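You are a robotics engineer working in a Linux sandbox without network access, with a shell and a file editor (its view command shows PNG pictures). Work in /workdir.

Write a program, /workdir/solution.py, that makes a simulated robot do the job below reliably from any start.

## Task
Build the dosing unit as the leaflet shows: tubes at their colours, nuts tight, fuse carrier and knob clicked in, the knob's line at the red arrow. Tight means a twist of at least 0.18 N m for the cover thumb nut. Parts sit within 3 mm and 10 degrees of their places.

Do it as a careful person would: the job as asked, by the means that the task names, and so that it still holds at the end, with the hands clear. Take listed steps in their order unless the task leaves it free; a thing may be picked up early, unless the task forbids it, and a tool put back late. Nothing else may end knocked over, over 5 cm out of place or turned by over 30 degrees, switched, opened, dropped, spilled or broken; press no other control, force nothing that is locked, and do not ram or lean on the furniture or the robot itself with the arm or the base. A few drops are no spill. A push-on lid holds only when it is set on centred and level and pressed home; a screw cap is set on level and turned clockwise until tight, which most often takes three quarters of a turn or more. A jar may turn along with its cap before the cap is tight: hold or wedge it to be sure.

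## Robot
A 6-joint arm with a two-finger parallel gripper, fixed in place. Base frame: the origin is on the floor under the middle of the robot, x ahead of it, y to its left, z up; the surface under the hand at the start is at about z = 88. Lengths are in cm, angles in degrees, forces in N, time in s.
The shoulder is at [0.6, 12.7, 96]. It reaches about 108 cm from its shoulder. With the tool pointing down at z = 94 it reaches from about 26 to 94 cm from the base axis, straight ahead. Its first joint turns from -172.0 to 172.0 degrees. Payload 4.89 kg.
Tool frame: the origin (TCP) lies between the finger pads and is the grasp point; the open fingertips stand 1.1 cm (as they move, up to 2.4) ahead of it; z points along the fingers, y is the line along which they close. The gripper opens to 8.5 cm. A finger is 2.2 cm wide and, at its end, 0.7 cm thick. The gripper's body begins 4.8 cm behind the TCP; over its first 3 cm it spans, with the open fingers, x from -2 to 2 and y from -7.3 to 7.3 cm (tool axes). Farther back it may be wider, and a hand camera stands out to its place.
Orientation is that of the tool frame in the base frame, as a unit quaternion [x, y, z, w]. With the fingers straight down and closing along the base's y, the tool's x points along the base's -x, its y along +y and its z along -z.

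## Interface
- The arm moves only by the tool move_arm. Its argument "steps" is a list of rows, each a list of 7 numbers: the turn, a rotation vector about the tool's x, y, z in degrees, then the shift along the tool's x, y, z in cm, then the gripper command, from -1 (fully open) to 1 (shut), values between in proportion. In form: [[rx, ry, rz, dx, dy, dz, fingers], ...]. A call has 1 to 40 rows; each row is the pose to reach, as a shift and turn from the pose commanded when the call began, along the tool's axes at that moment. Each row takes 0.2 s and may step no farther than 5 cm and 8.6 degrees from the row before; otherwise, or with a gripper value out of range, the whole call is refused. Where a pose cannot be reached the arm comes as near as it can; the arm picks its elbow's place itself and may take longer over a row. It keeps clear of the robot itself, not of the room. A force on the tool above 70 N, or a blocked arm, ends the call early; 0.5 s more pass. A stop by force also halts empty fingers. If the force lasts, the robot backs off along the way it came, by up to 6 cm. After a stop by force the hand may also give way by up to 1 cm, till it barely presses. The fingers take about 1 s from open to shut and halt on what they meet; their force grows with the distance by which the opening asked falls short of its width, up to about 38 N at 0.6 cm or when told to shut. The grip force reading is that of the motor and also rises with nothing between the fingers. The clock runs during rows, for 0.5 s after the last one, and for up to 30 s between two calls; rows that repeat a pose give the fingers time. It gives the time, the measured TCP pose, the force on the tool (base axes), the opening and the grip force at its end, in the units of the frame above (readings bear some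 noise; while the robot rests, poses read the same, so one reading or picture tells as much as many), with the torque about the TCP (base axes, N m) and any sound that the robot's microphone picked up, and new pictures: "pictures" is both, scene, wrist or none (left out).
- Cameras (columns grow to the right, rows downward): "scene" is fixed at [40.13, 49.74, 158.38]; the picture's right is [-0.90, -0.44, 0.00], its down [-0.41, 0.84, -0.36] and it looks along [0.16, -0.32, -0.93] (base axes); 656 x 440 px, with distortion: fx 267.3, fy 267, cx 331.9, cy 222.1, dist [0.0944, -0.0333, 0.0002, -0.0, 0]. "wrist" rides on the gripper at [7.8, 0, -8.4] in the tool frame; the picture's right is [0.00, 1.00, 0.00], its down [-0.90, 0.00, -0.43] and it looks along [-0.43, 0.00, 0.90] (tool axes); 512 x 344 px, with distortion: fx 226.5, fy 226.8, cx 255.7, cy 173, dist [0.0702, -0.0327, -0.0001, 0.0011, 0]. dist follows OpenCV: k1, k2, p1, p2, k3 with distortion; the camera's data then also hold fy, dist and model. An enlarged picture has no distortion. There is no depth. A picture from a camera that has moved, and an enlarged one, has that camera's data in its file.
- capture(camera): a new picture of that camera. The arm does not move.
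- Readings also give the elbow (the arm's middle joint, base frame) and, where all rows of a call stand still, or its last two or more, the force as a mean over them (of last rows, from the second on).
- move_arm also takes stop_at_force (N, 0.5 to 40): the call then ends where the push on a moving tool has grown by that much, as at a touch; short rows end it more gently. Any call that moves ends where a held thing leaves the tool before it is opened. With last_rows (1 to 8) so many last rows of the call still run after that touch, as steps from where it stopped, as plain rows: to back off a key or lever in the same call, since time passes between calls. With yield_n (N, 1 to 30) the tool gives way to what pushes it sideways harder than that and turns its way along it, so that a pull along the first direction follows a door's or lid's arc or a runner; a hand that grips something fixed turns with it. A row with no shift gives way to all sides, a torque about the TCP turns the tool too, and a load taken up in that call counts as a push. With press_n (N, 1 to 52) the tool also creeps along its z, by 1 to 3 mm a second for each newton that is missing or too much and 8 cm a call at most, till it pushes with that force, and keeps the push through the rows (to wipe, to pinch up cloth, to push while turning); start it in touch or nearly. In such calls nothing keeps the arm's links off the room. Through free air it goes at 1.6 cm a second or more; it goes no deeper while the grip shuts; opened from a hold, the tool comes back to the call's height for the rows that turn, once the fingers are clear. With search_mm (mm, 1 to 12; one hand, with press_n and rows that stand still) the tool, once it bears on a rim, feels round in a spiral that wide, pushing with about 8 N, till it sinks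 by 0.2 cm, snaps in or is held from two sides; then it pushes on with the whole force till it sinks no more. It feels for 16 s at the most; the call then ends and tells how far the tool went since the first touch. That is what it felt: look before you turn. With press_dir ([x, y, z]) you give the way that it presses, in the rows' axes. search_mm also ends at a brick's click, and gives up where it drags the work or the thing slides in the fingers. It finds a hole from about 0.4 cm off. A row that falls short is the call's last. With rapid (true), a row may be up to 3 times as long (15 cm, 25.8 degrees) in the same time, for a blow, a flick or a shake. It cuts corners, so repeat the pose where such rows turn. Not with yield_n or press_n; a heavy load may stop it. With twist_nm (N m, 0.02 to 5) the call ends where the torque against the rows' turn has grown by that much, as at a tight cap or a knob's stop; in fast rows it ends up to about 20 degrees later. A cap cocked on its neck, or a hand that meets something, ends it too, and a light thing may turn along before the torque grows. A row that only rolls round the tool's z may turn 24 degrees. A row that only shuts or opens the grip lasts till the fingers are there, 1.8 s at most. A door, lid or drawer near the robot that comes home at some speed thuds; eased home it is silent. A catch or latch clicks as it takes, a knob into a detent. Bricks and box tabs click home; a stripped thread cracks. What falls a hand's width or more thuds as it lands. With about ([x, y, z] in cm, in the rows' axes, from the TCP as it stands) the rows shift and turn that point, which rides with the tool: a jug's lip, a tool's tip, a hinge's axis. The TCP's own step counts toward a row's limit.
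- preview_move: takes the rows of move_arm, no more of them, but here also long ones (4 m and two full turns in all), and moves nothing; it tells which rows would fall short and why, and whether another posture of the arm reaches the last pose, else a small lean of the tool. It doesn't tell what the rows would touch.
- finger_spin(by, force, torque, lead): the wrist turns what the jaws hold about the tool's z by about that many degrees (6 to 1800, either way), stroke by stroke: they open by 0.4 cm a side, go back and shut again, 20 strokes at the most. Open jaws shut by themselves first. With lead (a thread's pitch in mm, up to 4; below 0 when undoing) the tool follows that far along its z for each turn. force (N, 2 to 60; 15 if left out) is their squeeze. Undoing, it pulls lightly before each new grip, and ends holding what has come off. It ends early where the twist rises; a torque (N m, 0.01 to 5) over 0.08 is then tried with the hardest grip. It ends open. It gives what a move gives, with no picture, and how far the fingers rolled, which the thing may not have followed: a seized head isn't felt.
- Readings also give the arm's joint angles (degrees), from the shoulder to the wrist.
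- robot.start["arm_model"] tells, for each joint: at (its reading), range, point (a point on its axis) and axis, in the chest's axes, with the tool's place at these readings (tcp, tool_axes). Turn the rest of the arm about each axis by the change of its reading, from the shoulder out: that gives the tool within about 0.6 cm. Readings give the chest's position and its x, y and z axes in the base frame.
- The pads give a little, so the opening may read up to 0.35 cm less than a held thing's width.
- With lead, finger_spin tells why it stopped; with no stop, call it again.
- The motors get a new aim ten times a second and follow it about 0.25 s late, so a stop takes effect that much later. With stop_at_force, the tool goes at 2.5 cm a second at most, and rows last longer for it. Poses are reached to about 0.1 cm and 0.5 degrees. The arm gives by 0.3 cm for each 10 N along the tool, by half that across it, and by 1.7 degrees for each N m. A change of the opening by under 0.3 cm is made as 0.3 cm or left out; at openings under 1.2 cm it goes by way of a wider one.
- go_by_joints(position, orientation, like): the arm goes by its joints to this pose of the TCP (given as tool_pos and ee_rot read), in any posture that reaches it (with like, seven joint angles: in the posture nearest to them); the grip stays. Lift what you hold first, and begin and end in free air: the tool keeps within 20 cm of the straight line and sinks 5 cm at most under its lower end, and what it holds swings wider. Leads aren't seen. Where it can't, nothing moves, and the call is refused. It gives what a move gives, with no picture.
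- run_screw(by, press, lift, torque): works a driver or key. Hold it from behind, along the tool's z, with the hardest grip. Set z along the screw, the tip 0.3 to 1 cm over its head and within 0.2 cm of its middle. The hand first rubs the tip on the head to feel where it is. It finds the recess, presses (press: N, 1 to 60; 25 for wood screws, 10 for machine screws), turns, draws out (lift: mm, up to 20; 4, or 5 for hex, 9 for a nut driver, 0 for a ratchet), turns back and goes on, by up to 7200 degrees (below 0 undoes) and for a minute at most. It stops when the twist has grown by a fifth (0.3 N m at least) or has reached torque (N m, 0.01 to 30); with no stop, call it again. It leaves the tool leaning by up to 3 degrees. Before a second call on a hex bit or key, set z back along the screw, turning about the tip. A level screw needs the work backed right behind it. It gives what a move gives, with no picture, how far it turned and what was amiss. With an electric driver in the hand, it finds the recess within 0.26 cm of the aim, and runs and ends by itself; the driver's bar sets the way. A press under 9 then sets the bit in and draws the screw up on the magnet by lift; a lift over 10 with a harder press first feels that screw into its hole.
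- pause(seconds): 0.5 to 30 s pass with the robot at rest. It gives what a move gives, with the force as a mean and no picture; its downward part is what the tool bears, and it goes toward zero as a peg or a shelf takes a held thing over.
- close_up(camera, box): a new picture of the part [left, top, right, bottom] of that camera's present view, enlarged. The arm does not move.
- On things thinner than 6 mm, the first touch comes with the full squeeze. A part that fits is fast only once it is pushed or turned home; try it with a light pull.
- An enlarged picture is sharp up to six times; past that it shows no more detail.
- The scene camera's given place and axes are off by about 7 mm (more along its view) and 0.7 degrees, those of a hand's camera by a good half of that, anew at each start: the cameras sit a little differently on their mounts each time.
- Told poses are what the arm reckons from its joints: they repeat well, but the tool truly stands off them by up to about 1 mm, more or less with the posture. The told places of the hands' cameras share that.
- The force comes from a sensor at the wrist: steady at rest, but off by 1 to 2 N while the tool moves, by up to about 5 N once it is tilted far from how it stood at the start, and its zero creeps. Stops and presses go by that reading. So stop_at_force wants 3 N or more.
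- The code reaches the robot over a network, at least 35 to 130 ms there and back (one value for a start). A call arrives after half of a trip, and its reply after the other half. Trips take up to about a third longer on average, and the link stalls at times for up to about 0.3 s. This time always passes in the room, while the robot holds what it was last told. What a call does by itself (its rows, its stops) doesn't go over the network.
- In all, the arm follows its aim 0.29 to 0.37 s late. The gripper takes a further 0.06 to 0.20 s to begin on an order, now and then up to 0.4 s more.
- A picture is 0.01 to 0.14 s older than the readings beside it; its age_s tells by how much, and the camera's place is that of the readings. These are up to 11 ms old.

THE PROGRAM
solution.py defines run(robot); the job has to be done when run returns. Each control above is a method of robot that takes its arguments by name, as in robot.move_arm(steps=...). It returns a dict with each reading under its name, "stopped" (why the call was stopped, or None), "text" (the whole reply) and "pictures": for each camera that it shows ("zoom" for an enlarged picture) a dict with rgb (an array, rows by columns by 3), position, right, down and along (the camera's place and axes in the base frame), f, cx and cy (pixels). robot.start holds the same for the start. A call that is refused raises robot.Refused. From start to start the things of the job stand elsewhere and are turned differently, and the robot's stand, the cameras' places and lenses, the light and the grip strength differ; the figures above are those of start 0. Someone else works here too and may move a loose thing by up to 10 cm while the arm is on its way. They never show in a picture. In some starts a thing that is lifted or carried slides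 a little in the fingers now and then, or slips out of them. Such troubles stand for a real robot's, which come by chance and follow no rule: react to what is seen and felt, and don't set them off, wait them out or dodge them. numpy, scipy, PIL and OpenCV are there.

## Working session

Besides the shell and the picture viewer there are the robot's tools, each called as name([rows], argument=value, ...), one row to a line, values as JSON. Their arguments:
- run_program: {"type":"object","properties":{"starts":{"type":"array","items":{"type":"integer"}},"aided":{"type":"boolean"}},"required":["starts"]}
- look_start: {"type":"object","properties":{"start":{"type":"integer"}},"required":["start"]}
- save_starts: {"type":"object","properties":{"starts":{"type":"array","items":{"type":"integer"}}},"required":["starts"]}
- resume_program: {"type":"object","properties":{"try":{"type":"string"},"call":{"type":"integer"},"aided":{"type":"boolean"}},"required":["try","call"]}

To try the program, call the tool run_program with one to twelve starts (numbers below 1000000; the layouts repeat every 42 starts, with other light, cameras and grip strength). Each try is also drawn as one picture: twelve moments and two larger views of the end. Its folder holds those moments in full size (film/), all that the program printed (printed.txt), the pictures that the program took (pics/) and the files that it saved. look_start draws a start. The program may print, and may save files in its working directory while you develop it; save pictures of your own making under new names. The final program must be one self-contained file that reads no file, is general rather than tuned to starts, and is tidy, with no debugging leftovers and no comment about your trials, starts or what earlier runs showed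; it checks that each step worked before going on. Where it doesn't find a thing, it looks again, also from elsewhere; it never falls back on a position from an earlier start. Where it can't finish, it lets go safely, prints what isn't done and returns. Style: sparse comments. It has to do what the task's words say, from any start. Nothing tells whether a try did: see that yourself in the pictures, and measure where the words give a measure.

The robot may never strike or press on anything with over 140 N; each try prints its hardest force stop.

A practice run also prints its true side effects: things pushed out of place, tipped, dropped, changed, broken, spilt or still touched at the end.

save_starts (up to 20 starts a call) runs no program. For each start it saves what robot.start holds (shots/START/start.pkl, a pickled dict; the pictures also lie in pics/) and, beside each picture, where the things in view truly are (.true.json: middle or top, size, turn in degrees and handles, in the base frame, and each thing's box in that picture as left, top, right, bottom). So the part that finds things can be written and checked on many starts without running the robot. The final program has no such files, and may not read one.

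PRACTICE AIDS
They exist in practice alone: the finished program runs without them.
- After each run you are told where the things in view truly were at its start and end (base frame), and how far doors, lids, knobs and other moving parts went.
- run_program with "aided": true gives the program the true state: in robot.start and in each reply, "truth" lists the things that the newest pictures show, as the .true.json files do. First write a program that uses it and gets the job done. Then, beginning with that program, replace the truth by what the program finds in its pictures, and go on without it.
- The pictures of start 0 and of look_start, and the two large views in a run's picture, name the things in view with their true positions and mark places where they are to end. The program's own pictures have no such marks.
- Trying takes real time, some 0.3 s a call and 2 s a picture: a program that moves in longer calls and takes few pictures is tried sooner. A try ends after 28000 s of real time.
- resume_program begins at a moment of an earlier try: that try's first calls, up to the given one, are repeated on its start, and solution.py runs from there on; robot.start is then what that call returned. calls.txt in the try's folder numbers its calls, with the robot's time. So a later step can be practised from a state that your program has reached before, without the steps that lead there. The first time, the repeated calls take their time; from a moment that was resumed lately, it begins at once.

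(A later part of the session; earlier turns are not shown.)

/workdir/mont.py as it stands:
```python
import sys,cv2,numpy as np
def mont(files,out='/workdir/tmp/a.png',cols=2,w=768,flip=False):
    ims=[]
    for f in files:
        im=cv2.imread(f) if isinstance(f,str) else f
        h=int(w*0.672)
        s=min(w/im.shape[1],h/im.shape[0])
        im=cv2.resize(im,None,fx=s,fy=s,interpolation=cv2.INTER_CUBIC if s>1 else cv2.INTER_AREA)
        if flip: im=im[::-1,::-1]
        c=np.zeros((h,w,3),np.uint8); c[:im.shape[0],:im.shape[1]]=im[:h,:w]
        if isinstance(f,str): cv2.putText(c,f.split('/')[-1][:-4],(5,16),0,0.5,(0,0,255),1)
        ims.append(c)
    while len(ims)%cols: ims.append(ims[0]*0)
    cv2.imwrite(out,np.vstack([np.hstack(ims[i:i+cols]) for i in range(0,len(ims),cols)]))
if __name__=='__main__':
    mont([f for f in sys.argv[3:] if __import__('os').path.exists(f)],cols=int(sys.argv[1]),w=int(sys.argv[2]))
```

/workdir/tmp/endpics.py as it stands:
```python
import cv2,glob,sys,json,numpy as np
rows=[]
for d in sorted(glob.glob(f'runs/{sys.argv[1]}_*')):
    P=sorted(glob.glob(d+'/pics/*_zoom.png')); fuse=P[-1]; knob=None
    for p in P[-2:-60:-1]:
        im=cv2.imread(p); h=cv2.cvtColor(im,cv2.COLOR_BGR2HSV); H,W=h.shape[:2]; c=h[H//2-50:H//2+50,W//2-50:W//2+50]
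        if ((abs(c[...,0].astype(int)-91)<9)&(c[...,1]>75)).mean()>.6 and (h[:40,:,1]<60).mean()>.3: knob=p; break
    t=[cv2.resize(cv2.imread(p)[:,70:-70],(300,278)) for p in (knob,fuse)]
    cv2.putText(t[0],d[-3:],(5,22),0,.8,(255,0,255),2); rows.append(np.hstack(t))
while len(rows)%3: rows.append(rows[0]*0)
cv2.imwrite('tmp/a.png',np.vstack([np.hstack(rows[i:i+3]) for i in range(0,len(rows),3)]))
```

View /workdir/tmp/b.png

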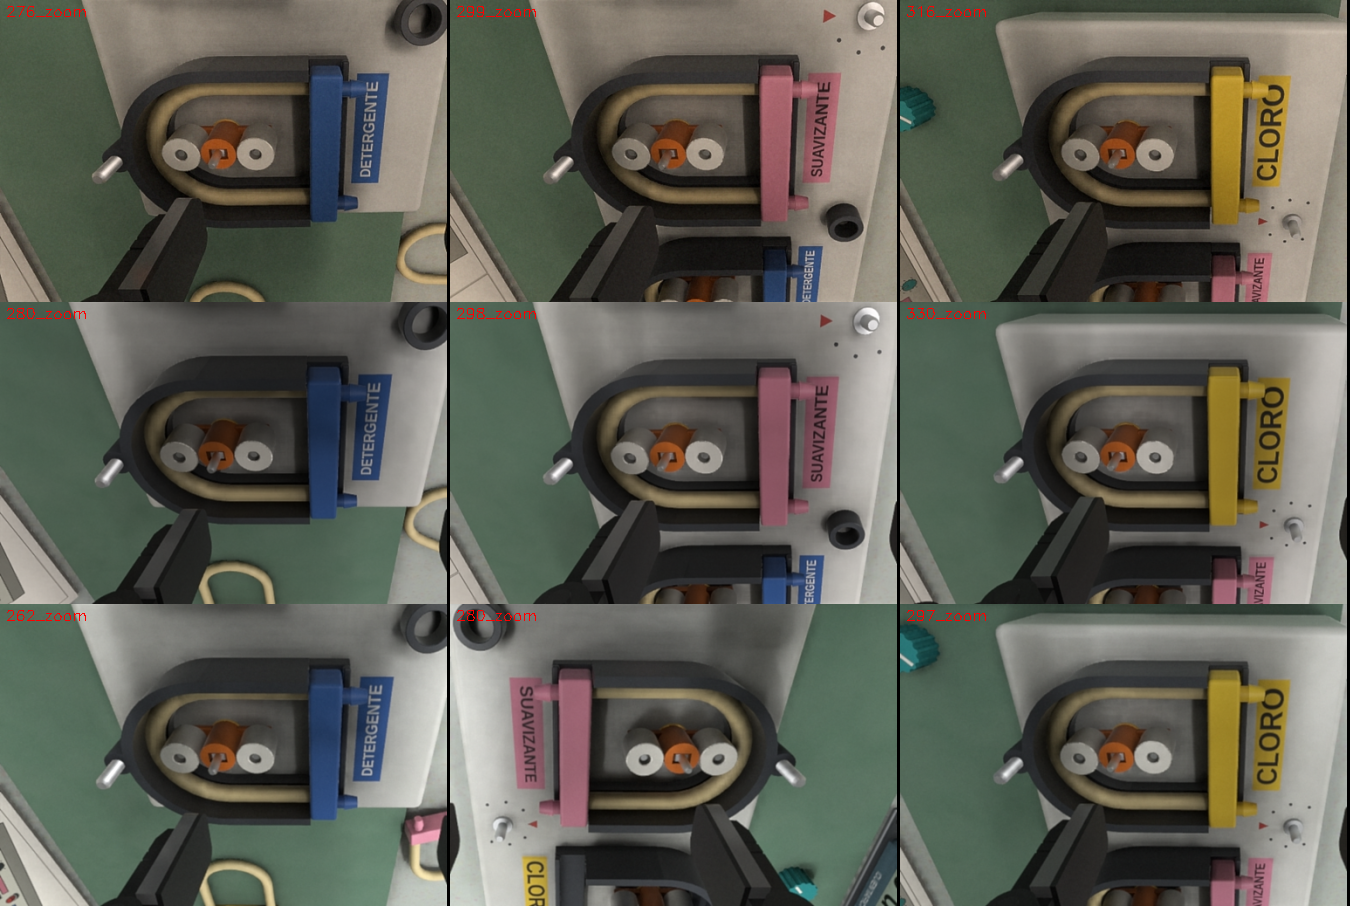

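View /workdir/tmp/a.png

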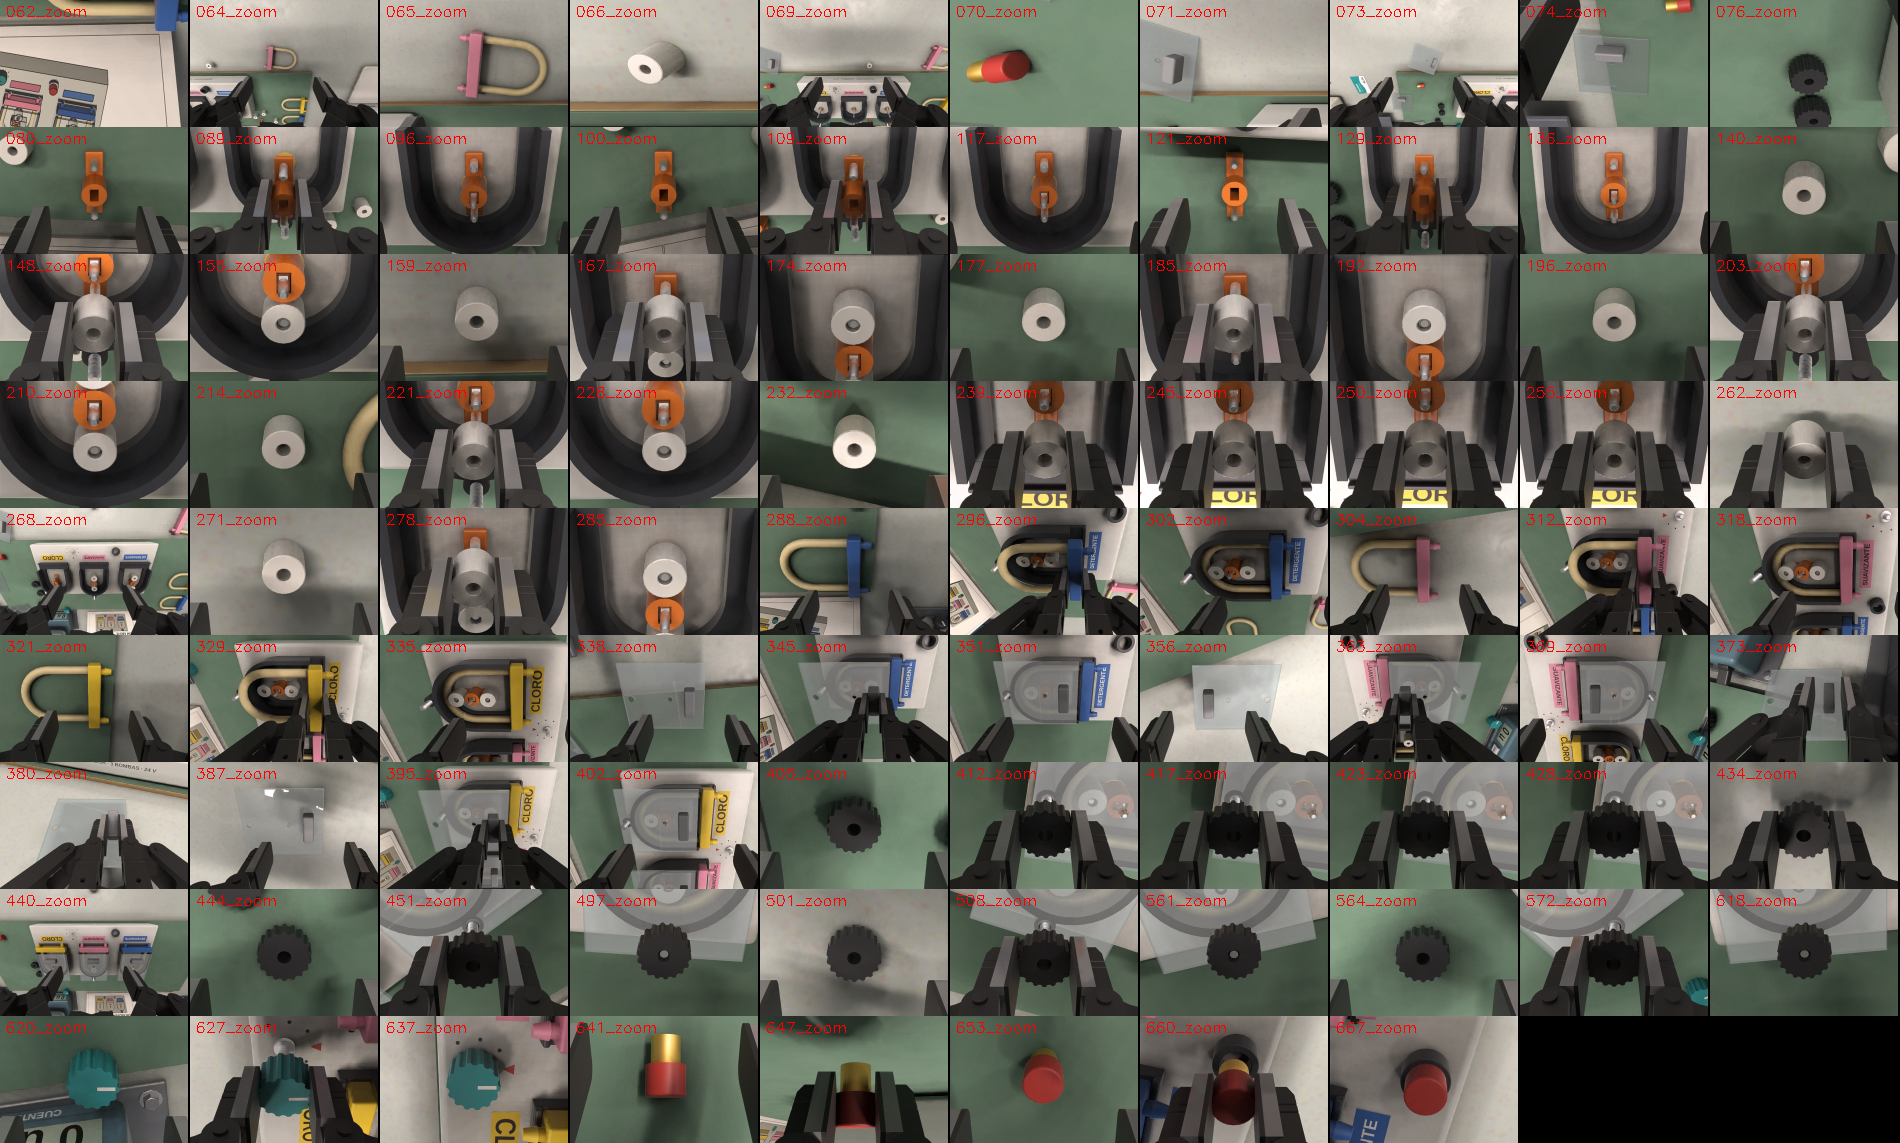

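run_program(starts=[504,507,511,514,518,521,525,528,532,535,539,544])

```text
start 504: the program ran to its end; ended at 1019 s after 559 calls; force stops 0; side effects: none; picture: runs/033_start504/film.png
truly, at the start (base frame, cm): pump rotor middle [80.2, 23.5, 90.2], turned 90.0 degrees; pump roller middle [53.3, 34.5, 88.8], turned -96.0 degrees; pump roller middle [77.3, 28.8, 90.0], turned 124.0 degrees; detergent tube cartridge middle [83.0, 46.1, 90.0], turned 180.0 degrees; pump cover middle [60.4, -18.9, 90.0], turned -117.0 degrees; pump rotor middle [79.4, 16.5, 90.2], turned 157.0 degrees; pump roller middle [64.7, 34.5, 90.0], turned 167.0 degrees; pump roller middle [82.2, 31.4, 90.0], turned -52.0 degrees; softener tube cartridge middle [61.0, 46.1, 90.0], turned 180.0 degrees; pump cover middle [72.0, -20.8, 90.0], turned 0.0 degrees; pump rotor middle [82.7, 4.4, 90.2], turned 36.0 degrees; pump roller middle [69.8, 34.4, 90.0], turned -6.0 degrees; pump roller middle [84.5, 34.8, 90.0], turned -90.0 degrees; bleach tube cartridge middle [72.0, 46.1, 90.0], turned 180.0 degrees; pump cover middle [82.3, -20.8, 90.0], turned 0.0 degrees; cover thumb nut middle [70.0, -10.1, 89.9], turned 24.0 degrees
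truly, at the end (base frame, cm): pump rotor middle [68.5, 0.2, 95.1], turned 90.0 degrees; pump roller middle [66.7, 0.2, 95.3], turned -85.0 degrees; pump roller middle [66.7, 23.8, 95.3], turned 117.0 degrees; detergent tube cartridge middle [67.0, 23.8, 95.6], turned -90.0 degrees; pump cover middle [69.2, 23.8, 97.4], turned -90.0 degrees; pump rotor middle [68.5, 12.0, 95.1], turned 90.0 degrees; pump roller middle [70.3, 23.8, 95.3], turned 162.0 degrees; pump roller middle [66.7, 12.0, 95.3], turned -55.0 degrees; softener tube cartridge middle [66.9, 12.0, 95.6], turned -90.0 degrees; pump cover middle [69.2, 12.0, 97.4], turned -90.0 degrees; pump rotor middle [68.5, 23.8, 95.1], turned 89.0 degrees; pump roller middle [70.2, 0.2, 95.3], turned -9.0 degrees; pump roller middle [70.2, 12.0, 95.3], turned -102.0 degrees; bleach tube cartridge middle [66.9, 0.3, 95.6], turned -90.0 degrees; pump cover middle [69.2, 0.2, 97.4], turned -90.0 degrees; cover thumb nut middle [73.0, 0.2, 97.6], turned 14.0 degrees
roller: it is no longer there
The dosing unit is built.

start 507: the program ran to its end; ended at 1022 s after 534 calls; force stops 1, the hardest at 70 N; side effects: none; picture: runs/033_start507/film.png
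truly, at the start (base frame, cm): pump rotor middle [55.5, 62.6, 90.2], turned 25.0 degrees; pump roller middle [31.6, 52.5, 90.0], turned -45.0 degrees; pump roller middle [35.1, 56.1, 90.0], turned -45.0 degrees; detergent tube cartridge middle [40.2, 77.1, 90.0], turned -135.0 degrees; pump cover middle [59.8, 12.2, 89.5], turned 67.0 degrees; pump rotor middle [57.9, 56.2, 90.2], turned -137.0 degrees; pump roller middle [60.3, 51.1, 90.0], turned -24.0 degrees; pump roller middle [52.1, 67.4, 90.0], turned 81.0 degrees; softener tube cartridge middle [24.7, 61.6, 90.0], turned -135.0 degrees; pump cover middle [81.5, 17.2, 90.0], turned -180.0 degrees; pump rotor middle [65.7, 48.6, 90.2], turned 35.0 degrees; pump roller middle [43.5, 68.9, 90.0], turned 18.0 degrees; pump roller middle [51.7, 60.0, 90.0], turned -100.0 degrees; bleach tube cartridge middle [32.5, 69.4, 90.0], turned -135.0 degrees; pump cover middle [87.0, 29.3, 90.0], turned 45.0 degrees; cover thumb nut middle [70.7, 28.1, 89.9], turned 89.0 degrees
truly, at the end (base frame, cm): pump rotor middle [45.8, 51.1, 95.1], turned -45.0 degrees; pump roller middle [47.0, 52.4, 95.3], turned -59.0 degrees; pump roller middle [63.7, 35.6, 95.3], turned -49.0 degrees; detergent tube cartridge middle [44.7, 50.0, 95.6], turned -45.0 degrees; pump cover middle [63.0, 34.9, 97.4], turned -45.0 degrees; pump rotor middle [62.4, 34.4, 95.1], turned 135.0 degrees; pump roller middle [55.3, 44.0, 95.3], turned -3.0 degrees; pump roller middle [44.5, 49.8, 95.3], turned 82.0 degrees; softener tube cartridge middle [53.0, 41.7, 95.6], turned -45.0 degrees; pump cover middle [54.6, 43.2, 97.4], turned -45.0 degrees; pump rotor middle [54.1, 42.8, 95.1], turned -45.0 degrees; pump roller middle [52.8, 41.4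, 95.3], turned 3.0 degrees; pump roller middle [61.1, 33.1, 95.3], turned -90.0 degrees; bleach tube cartridge middle [61.3, 33.4, 95.6], turned -45.0 degrees; pump cover middle [46.2, 51.6, 97.4], turned -45.0 degrees; cover thumb nut middle [49.0, 54.3, 97.6], turned 108.0 degrees
The dosing unit is built.

start 511: the program ran to its end; ended at 973 s after 530 calls; force stops 0; side effects: none; picture: runs/033_start511/film.png
truly, at the start (base frame, cm): pump rotor middle [86.0, 9.9, 90.2], turned 157.0 degrees; pump roller middle [64.5, 19.8, 90.0], turned -90.0 degrees; pump roller middle [69.5, 19.8, 90.0], turned -90.0 degrees; detergent tube cartridge middle [88.0, 31.1, 90.0], turned -180.0 degrees; pump cover middle [60.3, -40.4, 89.9], turned 68.0 degrees; pump rotor middle [86.1, -1.5, 90.2], turned 53.0 degrees; pump roller middle [89.3, 21.0, 90.0], turned 141.0 degrees; pump roller middle [80.3, 22.1, 90.0], turned -112.0 degrees; softener tube cartridge middle [66.0, 31.1, 90.0], turned -180.0 degrees; pump cover middle [77.0, -35.8, 90.0], turned 0.0 degrees; pump rotor middle [83.7, -17.7, 90.2], turned 96.0 degrees; pump roller middle [84.6, 15.6, 90.0], turned -120.0 degrees; pump roller middle [88.5, 16.0, 90.0], turned -173.0 degrees; bleach tube cartridge middle [77.0, 31.1, 90.0], turned -180.0 degrees; pump cover middle [93.3, -36.2, 89.9], turned -67.0 degrees; cover thumb nut middle [77.5, -25.8, 89.9], turned -90.0 degrees
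truly, at the end (base frame, cm): pump rotor middle [73.5, -14.8, 95.1], turned 89.0 degrees; pump roller middle [75.3, -3.0, 95.3], turned -107.0 degrees; pump roller middle [71.7, -14.8, 95.3], turned -95.0 degrees; detergent tube cartridge middle [71.9, 8.8, 95.6], turned -90.0 degrees; pump cover middle [74.2, -2.9, 97.4], turned -90.0 degrees; pump rotor middle [73.5, -3.0, 95.1], turned 89.0 degrees; pump roller middle [71.7, -2.9, 95.3], turned 138.0 degrees; pump roller middle [75.2, -14.8, 95.3], turned -130.0 degrees; softener tube cartridge middle [71.9, -3.0, 95.6], turned -90.0 degrees; pump cover middle [74.3, 8.8, 97.4], turned -90.0 degrees; pump rotor middle [73.5, 8.8, 95.1], turned 91.0 degrees; pump roller middle [75.3, 8.9, 95.3], turned -120.0 degrees; pump roller middle [71.7, 8.8, 95.3], turned -179.0 degrees; bleach tube cartridge middle [71.9, -14.7, 95.6], turned -90.0 degrees; pump cover middle [74.1, -14.8, 97.4], turned -91.0 degrees; cover thumb nut middle [78.0, -3.0, 97.6], turned -78.0 degrees
The dosing unit is built.

start 514: the program ran to its end; ended at 987 s after 516 calls; force stops 1, the hardest at 70 N; side effects: none; picture: runs/033_start514/film.png
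truly, at the start (base frame, cm): pump rotor middle [72.0, -42.1, 90.2], turned -139.0 degrees; pump roller middle [70.6, -9.8, 90.0], turned -106.0 degrees; pump roller middle [77.3, -13.9, 90.0], turned -135.0 degrees; detergent tube cartridge middle [98.3, -19.0, 90.0], turned 135.0 degrees; pump cover middle [31.8, -50.6, 90.0], turned -152.0 degrees; pump rotor middle [80.6, -17.7, 90.2], turned -107.0 degrees; pump roller middle [87.6, -29.9, 90.0], turned -26.0 degrees; pump roller middle [84.4, -21.0, 90.0], turned -135.0 degrees; softener tube cartridge middle [82.8, -3.5, 90.0], turned 135.0 degrees; pump cover middle [44.3, -58.7, 90.0], turned -43.0 degrees; pump rotor middle [66.8, -45.2, 90.2], turned 68.0 degrees; pump roller middle [82.7, -28.0, 90.0], turned 68.0 degrees; pump roller middle [78.3, -32.4, 90.0], turned -64.0 degrees; bleach tube cartridge middle [90.6, -11.3, 90.0], turned 135.0 degrees; pump cover middle [55.0, -69.6, 90.0], turned 166.0 degrees; cover thumb nut middle [47.8, -50.9, 89.9], turned 90.0 degrees
truly, at the end (base frame, cm): pump rotor middle [64.0, -32.9, 95.1], turned -135.0 degrees; pump roller middle [54.4, -39.9, 95.3], turned -168.0 degrees; pump roller middle [62.7, -31.5, 95.3], turned -141.0 degrees; detergent tube cartridge middle [71.3, -23.4, 95.6], turned -135.0 degrees; pump cover middle [72.9, -25.0, 97.4], turned -136.0 degrees; pump rotor middle [72.3, -24.5, 95.1], turned -136.0 degrees; pump roller middle [73.6, -25.8, 95.3], turned -24.0 degrees; pump roller middle [65.2, -34.1, 95.3], turned -155.0 degrees; softener tube cartridge middle [62.9, -31.7, 95.6], turned -135.0 degrees; pump cover middle [64.5, -33.4, 97.4], turned -135.0 degrees; pump rotor middle [55.6, -41.2, 95.1], turned 45.0 degrees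; pump roller middle [71.1, -23.2, 95.3], turned 69.0 degrees; pump roller middle [56.9, -42.5, 95.3], turned -90.0 degrees; bleach tube cartridge middle [54.6, -40.1, 95.6], turned -135.0 degrees; pump cover middle [56.1, -41.8, 97.4], turned -135.0 degrees; cover thumb nut middle [67.2, -36.1, 97.6], turned 98.0 degrees
The dosing unit is built.

start 518: the program ran to its end; ended at 947 s after 517 calls; force stops 0; side effects: none; picture: runs/033_start518/film.png
truly, at the start (base frame, cm): pump rotor middle [69.6, -54.4, 90.2], turned 32.0 degrees; pump roller middle [52.2, -31.5, 88.8], turned 34.0 degrees; pump roller middle [61.7, -64.6, 90.0], turned 144.0 degrees; detergent tube cartridge middle [80.7, -43.8, 90.0], turned 135.0 degrees; pump cover middle [11.9, -74.0, 89.9], turned 121.0 degrees; pump rotor middle [57.5, -68.7, 90.2], turned -56.0 degrees; pump roller middle [73.5, -48.0, 90.0], turned -160.0 degrees; pump roller middle [59.3, -60.3, 90.0], turned 62.0 degrees; softener tube cartridge middle [60.4, -19.2, 88.8], turned 116.0 degrees; pump cover middle [25.6, -83.3, 90.0], turned -45.0 degrees; pump rotor middle [53.4, -75.1, 90.2], turned 165.0 degrees; pump roller middle [66.5, -61.2, 90.0], turned 25.0 degrees; pump roller middle [66.7, -41.8, 90.0], turned -108.0 degrees; bleach tube cartridge middle [72.9, -36.0, 90.0], turned 135.0 degrees; pump cover middle [32.9, -90.6, 90.0], turned -45.0 degrees; cover thumb nut middle [30.9, -74.3, 89.9], turned -46.0 degrees
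truly, at the end (base frame, cm): pump rotor middle [54.7, -49.3, 95.1], turned 44.0 degrees; pump roller middle [36.7, -64.7, 95.3], turned 34.0 degrees; pump roller middle [47.5, -58.9, 95.3], turned 132.0 degrees; detergent tube cartridge middle [53.6, -48.2, 95.6], turned -135.0 degrees; pump cover middle [46.8, -58.1, 97.4], turned -135.0 degrees; pump rotor middle [46.3, -57.6, 95.1], turned -135.0 degrees; pump roller middle [45.0, -56.3, 95.3], turned -177.0 degrees; pump roller middle [55.9, -50.6, 95.3], turned 63.0 degrees; softener tube cartridge middle [45.2, -56.5, 95.6], turned -135.0 degrees; pump cover middle [55.2, -49.8, 97.4], turned -135.0 degrees; pump rotor middle [38.0, -66.0, 95.1], turned -135.0 degrees; pump roller middle [53.4, -48.0, 95.3], turned 26.0 degrees; pump roller middle [39.2, -67.2, 95.3], turned -123.0 degrees; bleach tube cartridge middle [36.9, -64.9, 95.6], turned -135.0 degrees; pump cover middle [38.5, -66.5, 97.4], turned -135.0 degrees; cover thumb nut middle [49.5, -60.9, 97.6], turned -44.0 degrees
The dosing unit is built.

start 521: the program ran to its end; ended at 1365 s after 649 calls; force stops 0; side effects: none; picture: runs/033_start521/film.png
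truly, at the start (base frame, cm): pump rotor middle [83.1, 19.1, 90.2], turned 165.0 degrees; pump roller middle [52.5, 24.4, 88.8], turned 155.0 degrees; pump roller middle [81.0, 3.9, 90.0], turned 8.0 degrees; detergent tube cartridge middle [83.0, 36.1, 90.0], turned -180.0 degrees; pump cover middle [58.3, -29.0, 90.0], turned 88.0 degrees; pump rotor middle [74.4, 25.0, 90.2], turned 76.0 degrees; pump roller middle [78.6, 8.3, 90.0], turned -170.0 degrees; pump roller middle [78.0, 15.3, 90.0], turned 68.0 degrees; softener tube cartridge middle [61.0, 36.1, 90.0], turned -180.0 degrees; pump cover middle [72.0, -30.8, 90.0], turned 0.0 degrees; pump rotor middle [80.3, -2.1, 90.2], turned -158.0 degrees; pump roller middle [83.5, 10.4, 90.0], turned 136.0 degrees; pump roller middle [84.5, 24.8, 90.0], turned -90.0 degrees; bleach tube cartridge middle [72.0, 36.1, 90.0], turned -180.0 degrees; pump cover middle [88.5, -29.6, 89.9], turned -106.0 degrees; cover thumb nut middle [72.5, -20.8, 89.9], turned -90.0 degrees
truly, at the end (base frame, cm): pump rotor middle [68.5, -9.8, 95.1], turned 91.0 degrees; pump roller middle [66.7, -9.8, 95.3], turned 143.0 degrees; pump roller middle [70.3, 2.1, 95.3], turned 25.0 degrees; detergent tube cartridge middle [66.9, 13.8, 95.6], turned -90.0 degrees; pump cover middle [69.2, 13.9, 97.4], turned -90.0 degrees; pump rotor middle [68.5, 13.8, 95.1], turned 90.0 degrees; pump roller middle [66.7, 13.8, 95.3], turned -169.0 degrees; pump roller middle [70.3, -9.7, 95.3], turned 96.0 degrees; softener tube cartridge middle [67.0, 2.0, 95.6], turned -90.0 degrees; pump cover middle [69.2, 2.0, 97.4], turned -90.0 degrees; pump rotor middle [68.5, 2.0, 95.1], turned -89.0 degrees; pump roller middle [70.2, 13.8, 95.3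], turned 137.0 degrees; pump roller middle [66.7, 2.0, 95.3], turned -102.0 degrees; bleach tube cartridge middle [66.9, -9.8, 95.6], turned -90.0 degrees; pump cover middle [69.2, -9.7, 97.4], turned -90.0 degrees; cover thumb nut middle [73.1, 13.8, 97.6], turned -78.0 degrees
roller: it is no longer there
knob: it did not click
knob: it is no longer there
knob: it is no longer there
knob: it is no longer there
knob: it is no longer there
knob: it is no longer there
knob: it is no longer there
The dosing unit is built.

start 525: the program ran to its end; ended at 1077 s after 566 calls; force stops 0; side effects: none; picture: runs/033_start525/film.png
truly, at the start (base frame, cm): pump rotor middle [69.4, -38.6, 90.2], turned -59.0 degrees; pump roller middle [57.1, -31.5, 90.0], turned 132.0 degrees; pump roller middle [63.1, -35.1, 90.0], turned -135.0 degrees; detergent tube cartridge middle [84.2, -40.2, 90.0], turned 135.0 degrees; pump cover middle [11.4, -73.8, 89.7], turned 76.0 degrees; pump rotor middle [62.7, -62.7, 90.2], turned 180.0 degrees; pump roller middle [70.1, -48.5, 90.0], turned 56.0 degrees; pump roller middle [60.7, -56.0, 90.0], turned -50.0 degrees; softener tube cartridge middle [68.7, -24.7, 90.0], turned 135.0 degrees; pump cover middle [29.1, -79.8, 90.0], turned -45.0 degrees; pump rotor middle [54.7, -61.7, 90.2], turned 113.0 degrees; pump roller middle [75.9, -47.7, 90.0], turned -81.0 degrees; pump roller middle [88.5, -32.9, 88.8], turned -139.0 degrees; bleach tube cartridge middle [76.4, -32.5, 90.0], turned 135.0 degrees; pump cover middle [37.4, -89.6, 90.0], turned -12.0 degrees; cover thumb nut middle [38.0, -73.5, 89.9], turned -151.0 degrees
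truly, at the end (base frame, cm): pump rotor middle [49.9, -54.1, 95.1], turned -135.0 degrees; pump roller middle [42.8, -63.7, 95.3], turned 82.0 degrees; pump roller middle [51.1, -55.4, 95.3], turned -154.0 degrees; detergent tube cartridge middle [57.1, -44.6, 95.6], turned -135.0 degrees; pump cover middle [50.3, -54.6, 97.4], turned -135.0 degrees; pump rotor middle [58.2, -45.7, 95.1], turned -134.0 degrees; pump roller middle [59.4, -46.9, 95.3], turned 54.0 degrees; pump roller middle [48.6, -52.8, 95.3], turned -64.0 degrees; softener tube cartridge middle [48.8, -53.0, 95.6], turned -135.0 degrees; pump cover middle [58.6, -46.2, 97.4], turned -135.0 degrees; pump rotor middle [41.5, -62.4, 95.1], turned 45.0 degrees; pump roller middle [56.9, -44.4, 95.3], turned 125.0 degrees; pump roller middle [40.2, -61.1, 95.3], turned 130.0 degrees; bleach tube cartridge middle [40.4, -61.3, 95.6], turned -135.0 degrees; pump cover middle [42.0, -62.9, 97.4], turned -135.0 degrees; cover thumb nut middle [53.1, -57.3, 97.6], turned -147.0 degrees
The dosing unit is built.

start 528: the program ran to its end; ended at 1104 s after 575 calls; force stops 0; side effects: none; picture: runs/033_start528/film.png
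truly, at the start (base frame, cm): pump rotor middle [80.3, 18.4, 90.2], turned -33.0 degrees; pump roller middle [54.5, 24.8, 90.0], turned -90.0 degrees; pump roller middle [59.5, 24.8, 90.0], turned -90.0 degrees; detergent tube cartridge middle [78.0, 36.1, 90.0], turned -180.0 degrees; pump cover middle [47.8, -26.4, 89.6], turned -31.0 degrees; pump rotor middle [77.8, 8.4, 90.2], turned 34.0 degrees; pump roller middle [71.9, 9.4, 90.0], turned -167.0 degrees; pump roller middle [75.0, 25.7, 90.0], turned -141.0 degrees; softener tube cartridge middle [46.0, 34.5, 88.8], turned 17.0 degrees; pump cover middle [67.0, -30.8, 90.0], turned 0.0 degrees; pump rotor middle [72.2, -0.3, 90.2], turned -7.0 degrees; pump roller middle [64.0, 23.2, 90.0], turned 64.0 degrees; pump roller middle [65.5, 27.0, 90.0], turned 175.0 degrees; bleach tube cartridge middle [67.0, 36.1, 90.0], turned -180.0 degrees; pump cover middle [79.5, -33.0, 90.0], turned 3.0 degrees; cover thumb nut middle [67.5, -20.8, 89.9], turned -90.0 degrees
truly, at the end (base frame, cm): pump rotor middle [63.5, 2.0, 95.1], turned -90.0 degrees; pump roller middle [61.7, 13.8, 95.3], turned 115.0 degrees; pump roller middle [65.2, 2.0, 95.3], turned -108.0 degrees; detergent tube cartridge middle [61.9, 13.8, 95.6], turned -90.0 degrees; pump cover middle [64.2, -9.8, 97.4], turned -90.0 degrees; pump rotor middle [63.5, 13.8, 95.1], turned 89.0 degrees; pump roller middle [61.7, -9.9, 95.3], turned -168.0 degrees; pump roller middle [65.3, 13.8, 95.3], turned -145.0 degrees; softener tube cartridge middle [61.9, 2.0, 95.6], turned -90.0 degrees; pump cover middle [64.2, 13.8, 97.4], turned -91.0 degrees; pump rotor middle [63.5, -9.8, 95.1], turned -89.0 degrees; pump roller middle [65.2, -9.8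, 95.3], turned 18.0 degrees; pump roller middle [61.7, 2.0, 95.3], turned 146.0 degrees; bleach tube cartridge middle [61.9, -9.8, 95.6], turned -90.0 degrees; pump cover middle [64.2, 2.0, 97.4], turned -90.0 degrees; cover thumb nut middle [68.0, -9.8, 97.6], turned -98.0 degrees
The dosing unit is built.

start 532: the program ran to its end; ended at 970 s after 526 calls; force stops 0; side effects: none; picture: runs/033_start532/film.png
truly, at the start (base frame, cm): pump rotor middle [54.9, 63.5, 90.2], turned -1.0 degrees; pump roller middle [31.6, 52.5, 90.0], turned -45.0 degrees; pump roller middle [35.1, 56.1, 90.0], turned -45.0 degrees; detergent tube cartridge middle [40.2, 77.1, 90.0], turned -135.0 degrees; pump cover middle [64.1, 10.7, 89.6], turned -17.0 degrees; pump rotor middle [62.9, 56.1, 90.2], turned 75.0 degrees; pump roller middle [53.4, 57.2, 90.0], turned -147.0 degrees; pump roller middle [51.9, 67.2, 90.0], turned 158.0 degrees; softener tube cartridge middle [24.7, 61.6, 90.0], turned -135.0 degrees; pump cover middle [79.8, 22.1, 90.0], turned 45.0 degrees; pump rotor middle [70.4, 49.4, 90.2], turned -10.0 degrees; pump roller middle [46.6, 64.4, 90.0], turned -64.0 degrees; pump roller middle [57.8, 54.2, 90.0], turned 104.0 degrees; bleach tube cartridge middle [32.5, 69.4, 90.0], turned -135.0 degrees; pump cover middle [87.0, 29.3, 90.0], turned 45.0 degrees; cover thumb nut middle [73.0, 29.5, 89.9], turned -45.0 degrees
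truly, at the end (base frame, cm): pump rotor middle [54.1, 42.8, 95.1], turned -46.0 degrees; pump roller middle [52.7, 41.5, 95.3], turned -59.0 degrees; pump roller middle [61.2, 33.1, 95.3], turned -62.0 degrees; detergent tube cartridge middle [44.6, 50.0, 95.6], turned -45.0 degrees; pump cover middle [62.9, 34.9, 97.4], turned -44.0 degrees; pump rotor middle [62.5, 34.4, 95.1], turned 135.0 degrees; pump roller middle [63.7, 35.7, 95.3], turned -174.0 degrees; pump roller middle [44.4, 49.9, 95.3], turned 157.0 degrees; softener tube cartridge middle [53.0, 41.7, 95.6], turned -45.0 degrees; pump cover middle [54.7, 43.3, 97.4], turned -45.0 degrees; pump rotor middle [45.8, 51.1, 95.1], turned -46.0 degrees; pump roller middle [55.3, 44.0, 95.3], turned -82.0 degrees; pump roller middle [47.0, 52.3, 95.3], turned 104.0 degrees; bleach tube cartridge middle [61.3, 33.3, 95.6], turned -45.0 degrees; pump cover middle [46.2, 51.6, 97.4], turned -45.0 degrees; cover thumb nut middle [57.3, 46.0, 97.6], turned -30.0 degrees
The dosing unit is built.

start 535: the program ran to its end; ended at 1103 s after 577 calls; force stops 0; side effects: none; picture: runs/033_start535/film.png
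truly, at the start (base frame, cm): pump rotor middle [71.5, -48.3, 90.2], turned -174.0 degrees; pump roller middle [52.6, -18.5, 88.8], turned -151.0 degrees; pump roller middle [89.0, -26.2, 88.8], turned 38.0 degrees; detergent tube cartridge middle [84.2, -33.2, 90.0], turned 135.0 degrees; pump cover middle [21.3, -54.3, 89.6], turned -42.0 degrees; pump rotor middle [58.3, -55.3, 90.2], turned 36.0 degrees; pump roller middle [72.2, -38.7, 90.0], turned -109.0 degrees; pump roller middle [76.4, -43.3, 90.0], turned 155.0 degrees; softener tube cartridge middle [68.7, -17.6, 90.0], turned 135.0 degrees; pump cover middle [29.5, -75.5, 90.0], turned 6.0 degrees; pump rotor middle [53.9, -59.7, 90.2], turned 120.0 degrees; pump roller middle [67.7, -41.4, 90.0], turned -81.0 degrees; pump roller middle [78.6, -38.9, 90.0], turned -90.0 degrees; bleach tube cartridge middle [76.4, -25.4, 90.0], turned 135.0 degrees; pump cover middle [39.9, -83.7, 90.1], turned 37.0 degrees; cover thumb nut middle [36.6, -66.0, 89.9], turned -135.0 degrees
truly, at the end (base frame, cm): pump rotor middle [58.2, -38.7, 95.1], turned -135.0 degrees; pump roller middle [59.5, -39.9, 95.3], turned -163.0 degrees; pump roller middle [40.2, -54.1, 95.3], turned -56.0 degrees; detergent tube cartridge middle [57.1, -37.6, 95.6], turned -135.0 degrees; pump cover middle [58.7, -39.2, 97.4], turned -135.0 degrees; pump rotor middle [41.5, -55.3, 95.1], turned 45.0 degrees; pump roller middle [48.5, -45.7, 95.3], turned -126.0 degrees; pump roller middle [51.1, -48.2, 95.3], turned 142.0 degrees; softener tube cartridge middle [48.8, -45.9, 95.6], turned -135.0 degrees; pump cover middle [42.0, -55.9, 97.4], turned -135.0 degrees; pump rotor middle [49.8, -47.0, 95.1], turned 46.0 degrees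; pump roller middle [56.9, -37.4, 95.3], turned -83.0 degrees; pump roller middle [42.7, -56.6, 95.3], turned -89.0 degrees; bleach tube cartridge middle [40.4, -54.3, 95.6], turned -135.0 degrees; pump cover middle [50.4, -47.5, 97.4], turned -135.0 degrees; cover thumb nut middle [53.1, -50.2, 97.6], turned -120.0 degrees
The dosing unit is built.

start 539: the program ran to its end; ended at 993 s after 544 calls; force stops 0; side effects: none; picture: runs/033_start539/film.png
truly, at the start (base frame, cm): pump rotor middle [74.7, -38.7, 90.2], turned -174.0 degrees; pump roller middle [60.6, -12.5, 88.8], turned 62.0 degrees; pump roller middle [70.2, -21.0, 90.0], turned -135.0 degrees; detergent tube cartridge middle [91.3, -26.1, 90.0], turned 135.0 degrees; pump cover middle [29.4, -51.3, 90.0], turned 157.0 degrees; pump rotor middle [67.5, -48.2, 90.2], turned -134.0 degrees; pump roller middle [71.1, -47.2, 90.0], turned 121.0 degrees; pump roller middle [74.1, -28.7, 90.0], turned -12.0 degrees; softener tube cartridge middle [75.7, -10.6, 90.0], turned 135.0 degrees; pump cover middle [38.2, -65.9, 90.0], turned 102.0 degrees; pump rotor middle [61.2, -55.9, 90.2], turned -139.0 degrees; pump roller middle [82.2, -38.2, 90.0], turned 71.0 degrees; pump roller middle [67.5, -41.9, 90.0], turned -108.0 degrees; bleach tube cartridge middle [83.5, -18.3, 90.0], turned 135.0 degrees; pump cover middle [47.8, -74.0, 90.0], turned -139.0 degrees; cover thumb nut middle [43.6, -58.9, 89.9], turned -135.0 degrees
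truly, at the end (base frame, cm): pump rotor middle [56.9, -39.9, 95.1], turned -136.0 degrees; pump roller middle [64.0, -30.4, 95.3], turned 46.0 degrees; pump roller middle [49.8, -49.6, 95.3], turned -159.0 degrees; detergent tube cartridge middle [64.2, -30.6, 95.6], turned -135.0 degrees; pump cover middle [57.4, -40.5, 97.4], turned -135.0 degrees; pump rotor middle [48.5, -48.3, 95.1], turned -135.0 degrees; pump roller middle [55.7, -38.7, 95.3], turned 118.0 degrees; pump roller middle [47.3, -47.0, 95.3], turned -102.0 degrees; softener tube cartridge middle [55.9, -38.9, 95.6], turned -135.0 degrees; pump cover middle [49.1, -48.9, 97.4], turned -135.0 degrees; pump rotor middle [65.3, -31.6, 95.1], turned -135.0 degrees; pump roller middle [66.6, -32.9, 95.3], turned 68.0 degrees; pump roller middle [58.2, -41.3, 95.3], turned -110.0 degrees; bleach tube cartridge middle [47.4, -47.2, 95.6], turned -136.0 degrees; pump cover middle [65.8, -32.1, 97.4], turned -135.0 degrees; cover thumb nut middle [60.1, -43.2, 97.6], turned -127.0 degrees
fuse: it is no longer there
The dosing unit is built.

start 544: the program ran to its end; ended at 977 s after 528 calls; force stops 0; side effects: none; picture: runs/033_start544/film.png
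truly, at the start (base frame, cm): pump rotor middle [68.3, -38.6, 90.2], turned 78.0 degrees; pump roller middle [56.1, -28.1, 90.0], turned -135.0 degrees; pump roller middle [59.6, -31.6, 90.0], turned -135.0 degrees; detergent tube cartridge middle [80.7, -36.7, 90.0], turned 135.0 degrees; pump cover middle [19.4, -59.4, 89.9], turned 123.0 degrees; pump rotor middle [72.0, -48.4, 90.2], turned 156.0 degrees; pump roller middle [65.7, -44.8, 90.0], turned -66.0 degrees; pump roller middle [56.3, -56.1, 90.0], turned -151.0 degrees; softener tube cartridge middle [52.8, -16.5, 88.8], turned 47.0 degrees; pump cover middle [25.6, -76.2, 90.0], turned -45.0 degrees; pump rotor middle [51.4, -66.1, 90.2], turned 159.0 degrees; pump roller middle [61.9, -47.8, 90.0], turned -122.0 degrees; pump roller middle [57.0, -51.3, 90.0], turned -147.0 degrees; bleach tube cartridge middle [72.9, -28.9, 90.0], turned 135.0 degrees; pump cover middle [29.9, -88.6, 90.0], turned -62.0 degrees; cover thumb nut middle [33.0, -69.5, 89.9], turned -135.0 degrees
truly, at the end (base frame, cm): pump rotor middle [54.7, -42.3, 95.1], turned 44.0 degrees; pump roller middle [55.9, -43.5, 95.3], turned 74.0 degrees; pump roller middle [47.6, -51.9, 95.3], turned -139.0 degrees; detergent tube cartridge middle [53.5, -41.1, 95.6], turned -135.0 degrees; pump cover middle [38.4, -59.4, 97.4], turned -135.0 degrees; pump rotor middle [37.9, -58.9, 95.1], turned 46.0 degrees; pump roller middle [53.4, -40.9, 95.3], turned -68.0 degrees; pump roller middle [45.0, -49.3, 95.3], turned -157.0 degrees; softener tube cartridge middle [45.2, -49.4, 95.6], turned -135.0 degrees; pump cover middle [55.2, -42.7, 97.4], turned -135.0 degrees; pump rotor middle [46.3, -50.6, 95.1], turned -135.0 degrees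; pump roller middle [39.2, -60.1, 95.3], turned -137.0 degrees; bleach tube cartridge middle [36.8, -57.8, 95.6], turned -135.0 degrees; pump cover middle [46.9, -51.1, 97.4], turned -135.0 degrees; cover thumb nut middle [57.9, -45.4, 97.6], turned -125.0 degrees; cover thumb nut middle [49.5, -53.8, 97.6], turned -26.0 degrees
The dosing unit is built.
```

```bash
cd /workdir; grep -v "move_arm$\|close_up$\|pause$\|capture$" runs/033_start507/calls.txt runs/033_start514/calls.txt | head; cat runs/033_start507/printed.txt; for s in 507 514; do tail -48 runs/033_start$s/calls.txt | awk '{printf "%s:%s%s ", $1,$2,substr($4,1,1)}'; echo; done; python3 tmp/endpics.py 033; cp tmp/a.png tmp/b.png; python3 mont.py 8 230 $(ls runs/033_start521/pics/*_zoom.png | tail -56)
```

```text
The dosing unit is built.
487:922.7m 488:922.8c 489:928.2m 490:930.6m 491:932.4m 492:933.7m 493:936.1m 494:939.5m 495:939.5c 496:940.6m 497:943.1m 498:944.7m 499:946.0m 500:950.9m 501:950.9c 502:954.8m 503:957.2m 504:959.1m 505:960.5m 506:966.1m 507:969.0m 508:969.1c 509:970.2m 510:972.7m 511:974.5m 512:975.9m 513:980.0m 514:980.1c 515:983.2m 516:985.6m 517:987.3m 518:988.7m 519:992.1m 520:994.3m 521:994.4c 522:995.9m 523:998.0m 524:1000.7m 525:1002.4m 526:1003.8m 527:1005.4m 528:1009.8m 529:1010.8m 530:1013.3m 531:1013.4c 532:1015.3m 533:1016.7m 534:1022.0m 
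469:893.2m 470:893.3c 471:895.0m 472:897.5m 473:899.8m 474:901.3m 475:902.7m 476:904.2m 477:909.1m 478:910.2m 479:912.3m 480:912.4c 481:919.3m 482:921.9m 483:922.0c 484:925.6m 485:927.9m 486:929.9m 487:931.3m 488:937.2m 489:938.6m 490:938.7c 491:939.8m 492:942.3m 493:943.9m 494:945.3m 495:948.8m 496:948.9c 497:951.2m 498:953.6m 499:955.3m 500:956.7m 501:960.1m 502:962.4m 503:962.5c 504:964.0m 505:966.0m 506:968.6m 507:970.4m 508:971.8m 509:973.3m 510:977.9m 511:978.8m 512:981.2m 513:981.3c 514:983.1m 515:984.5m 516:986.5m 
```

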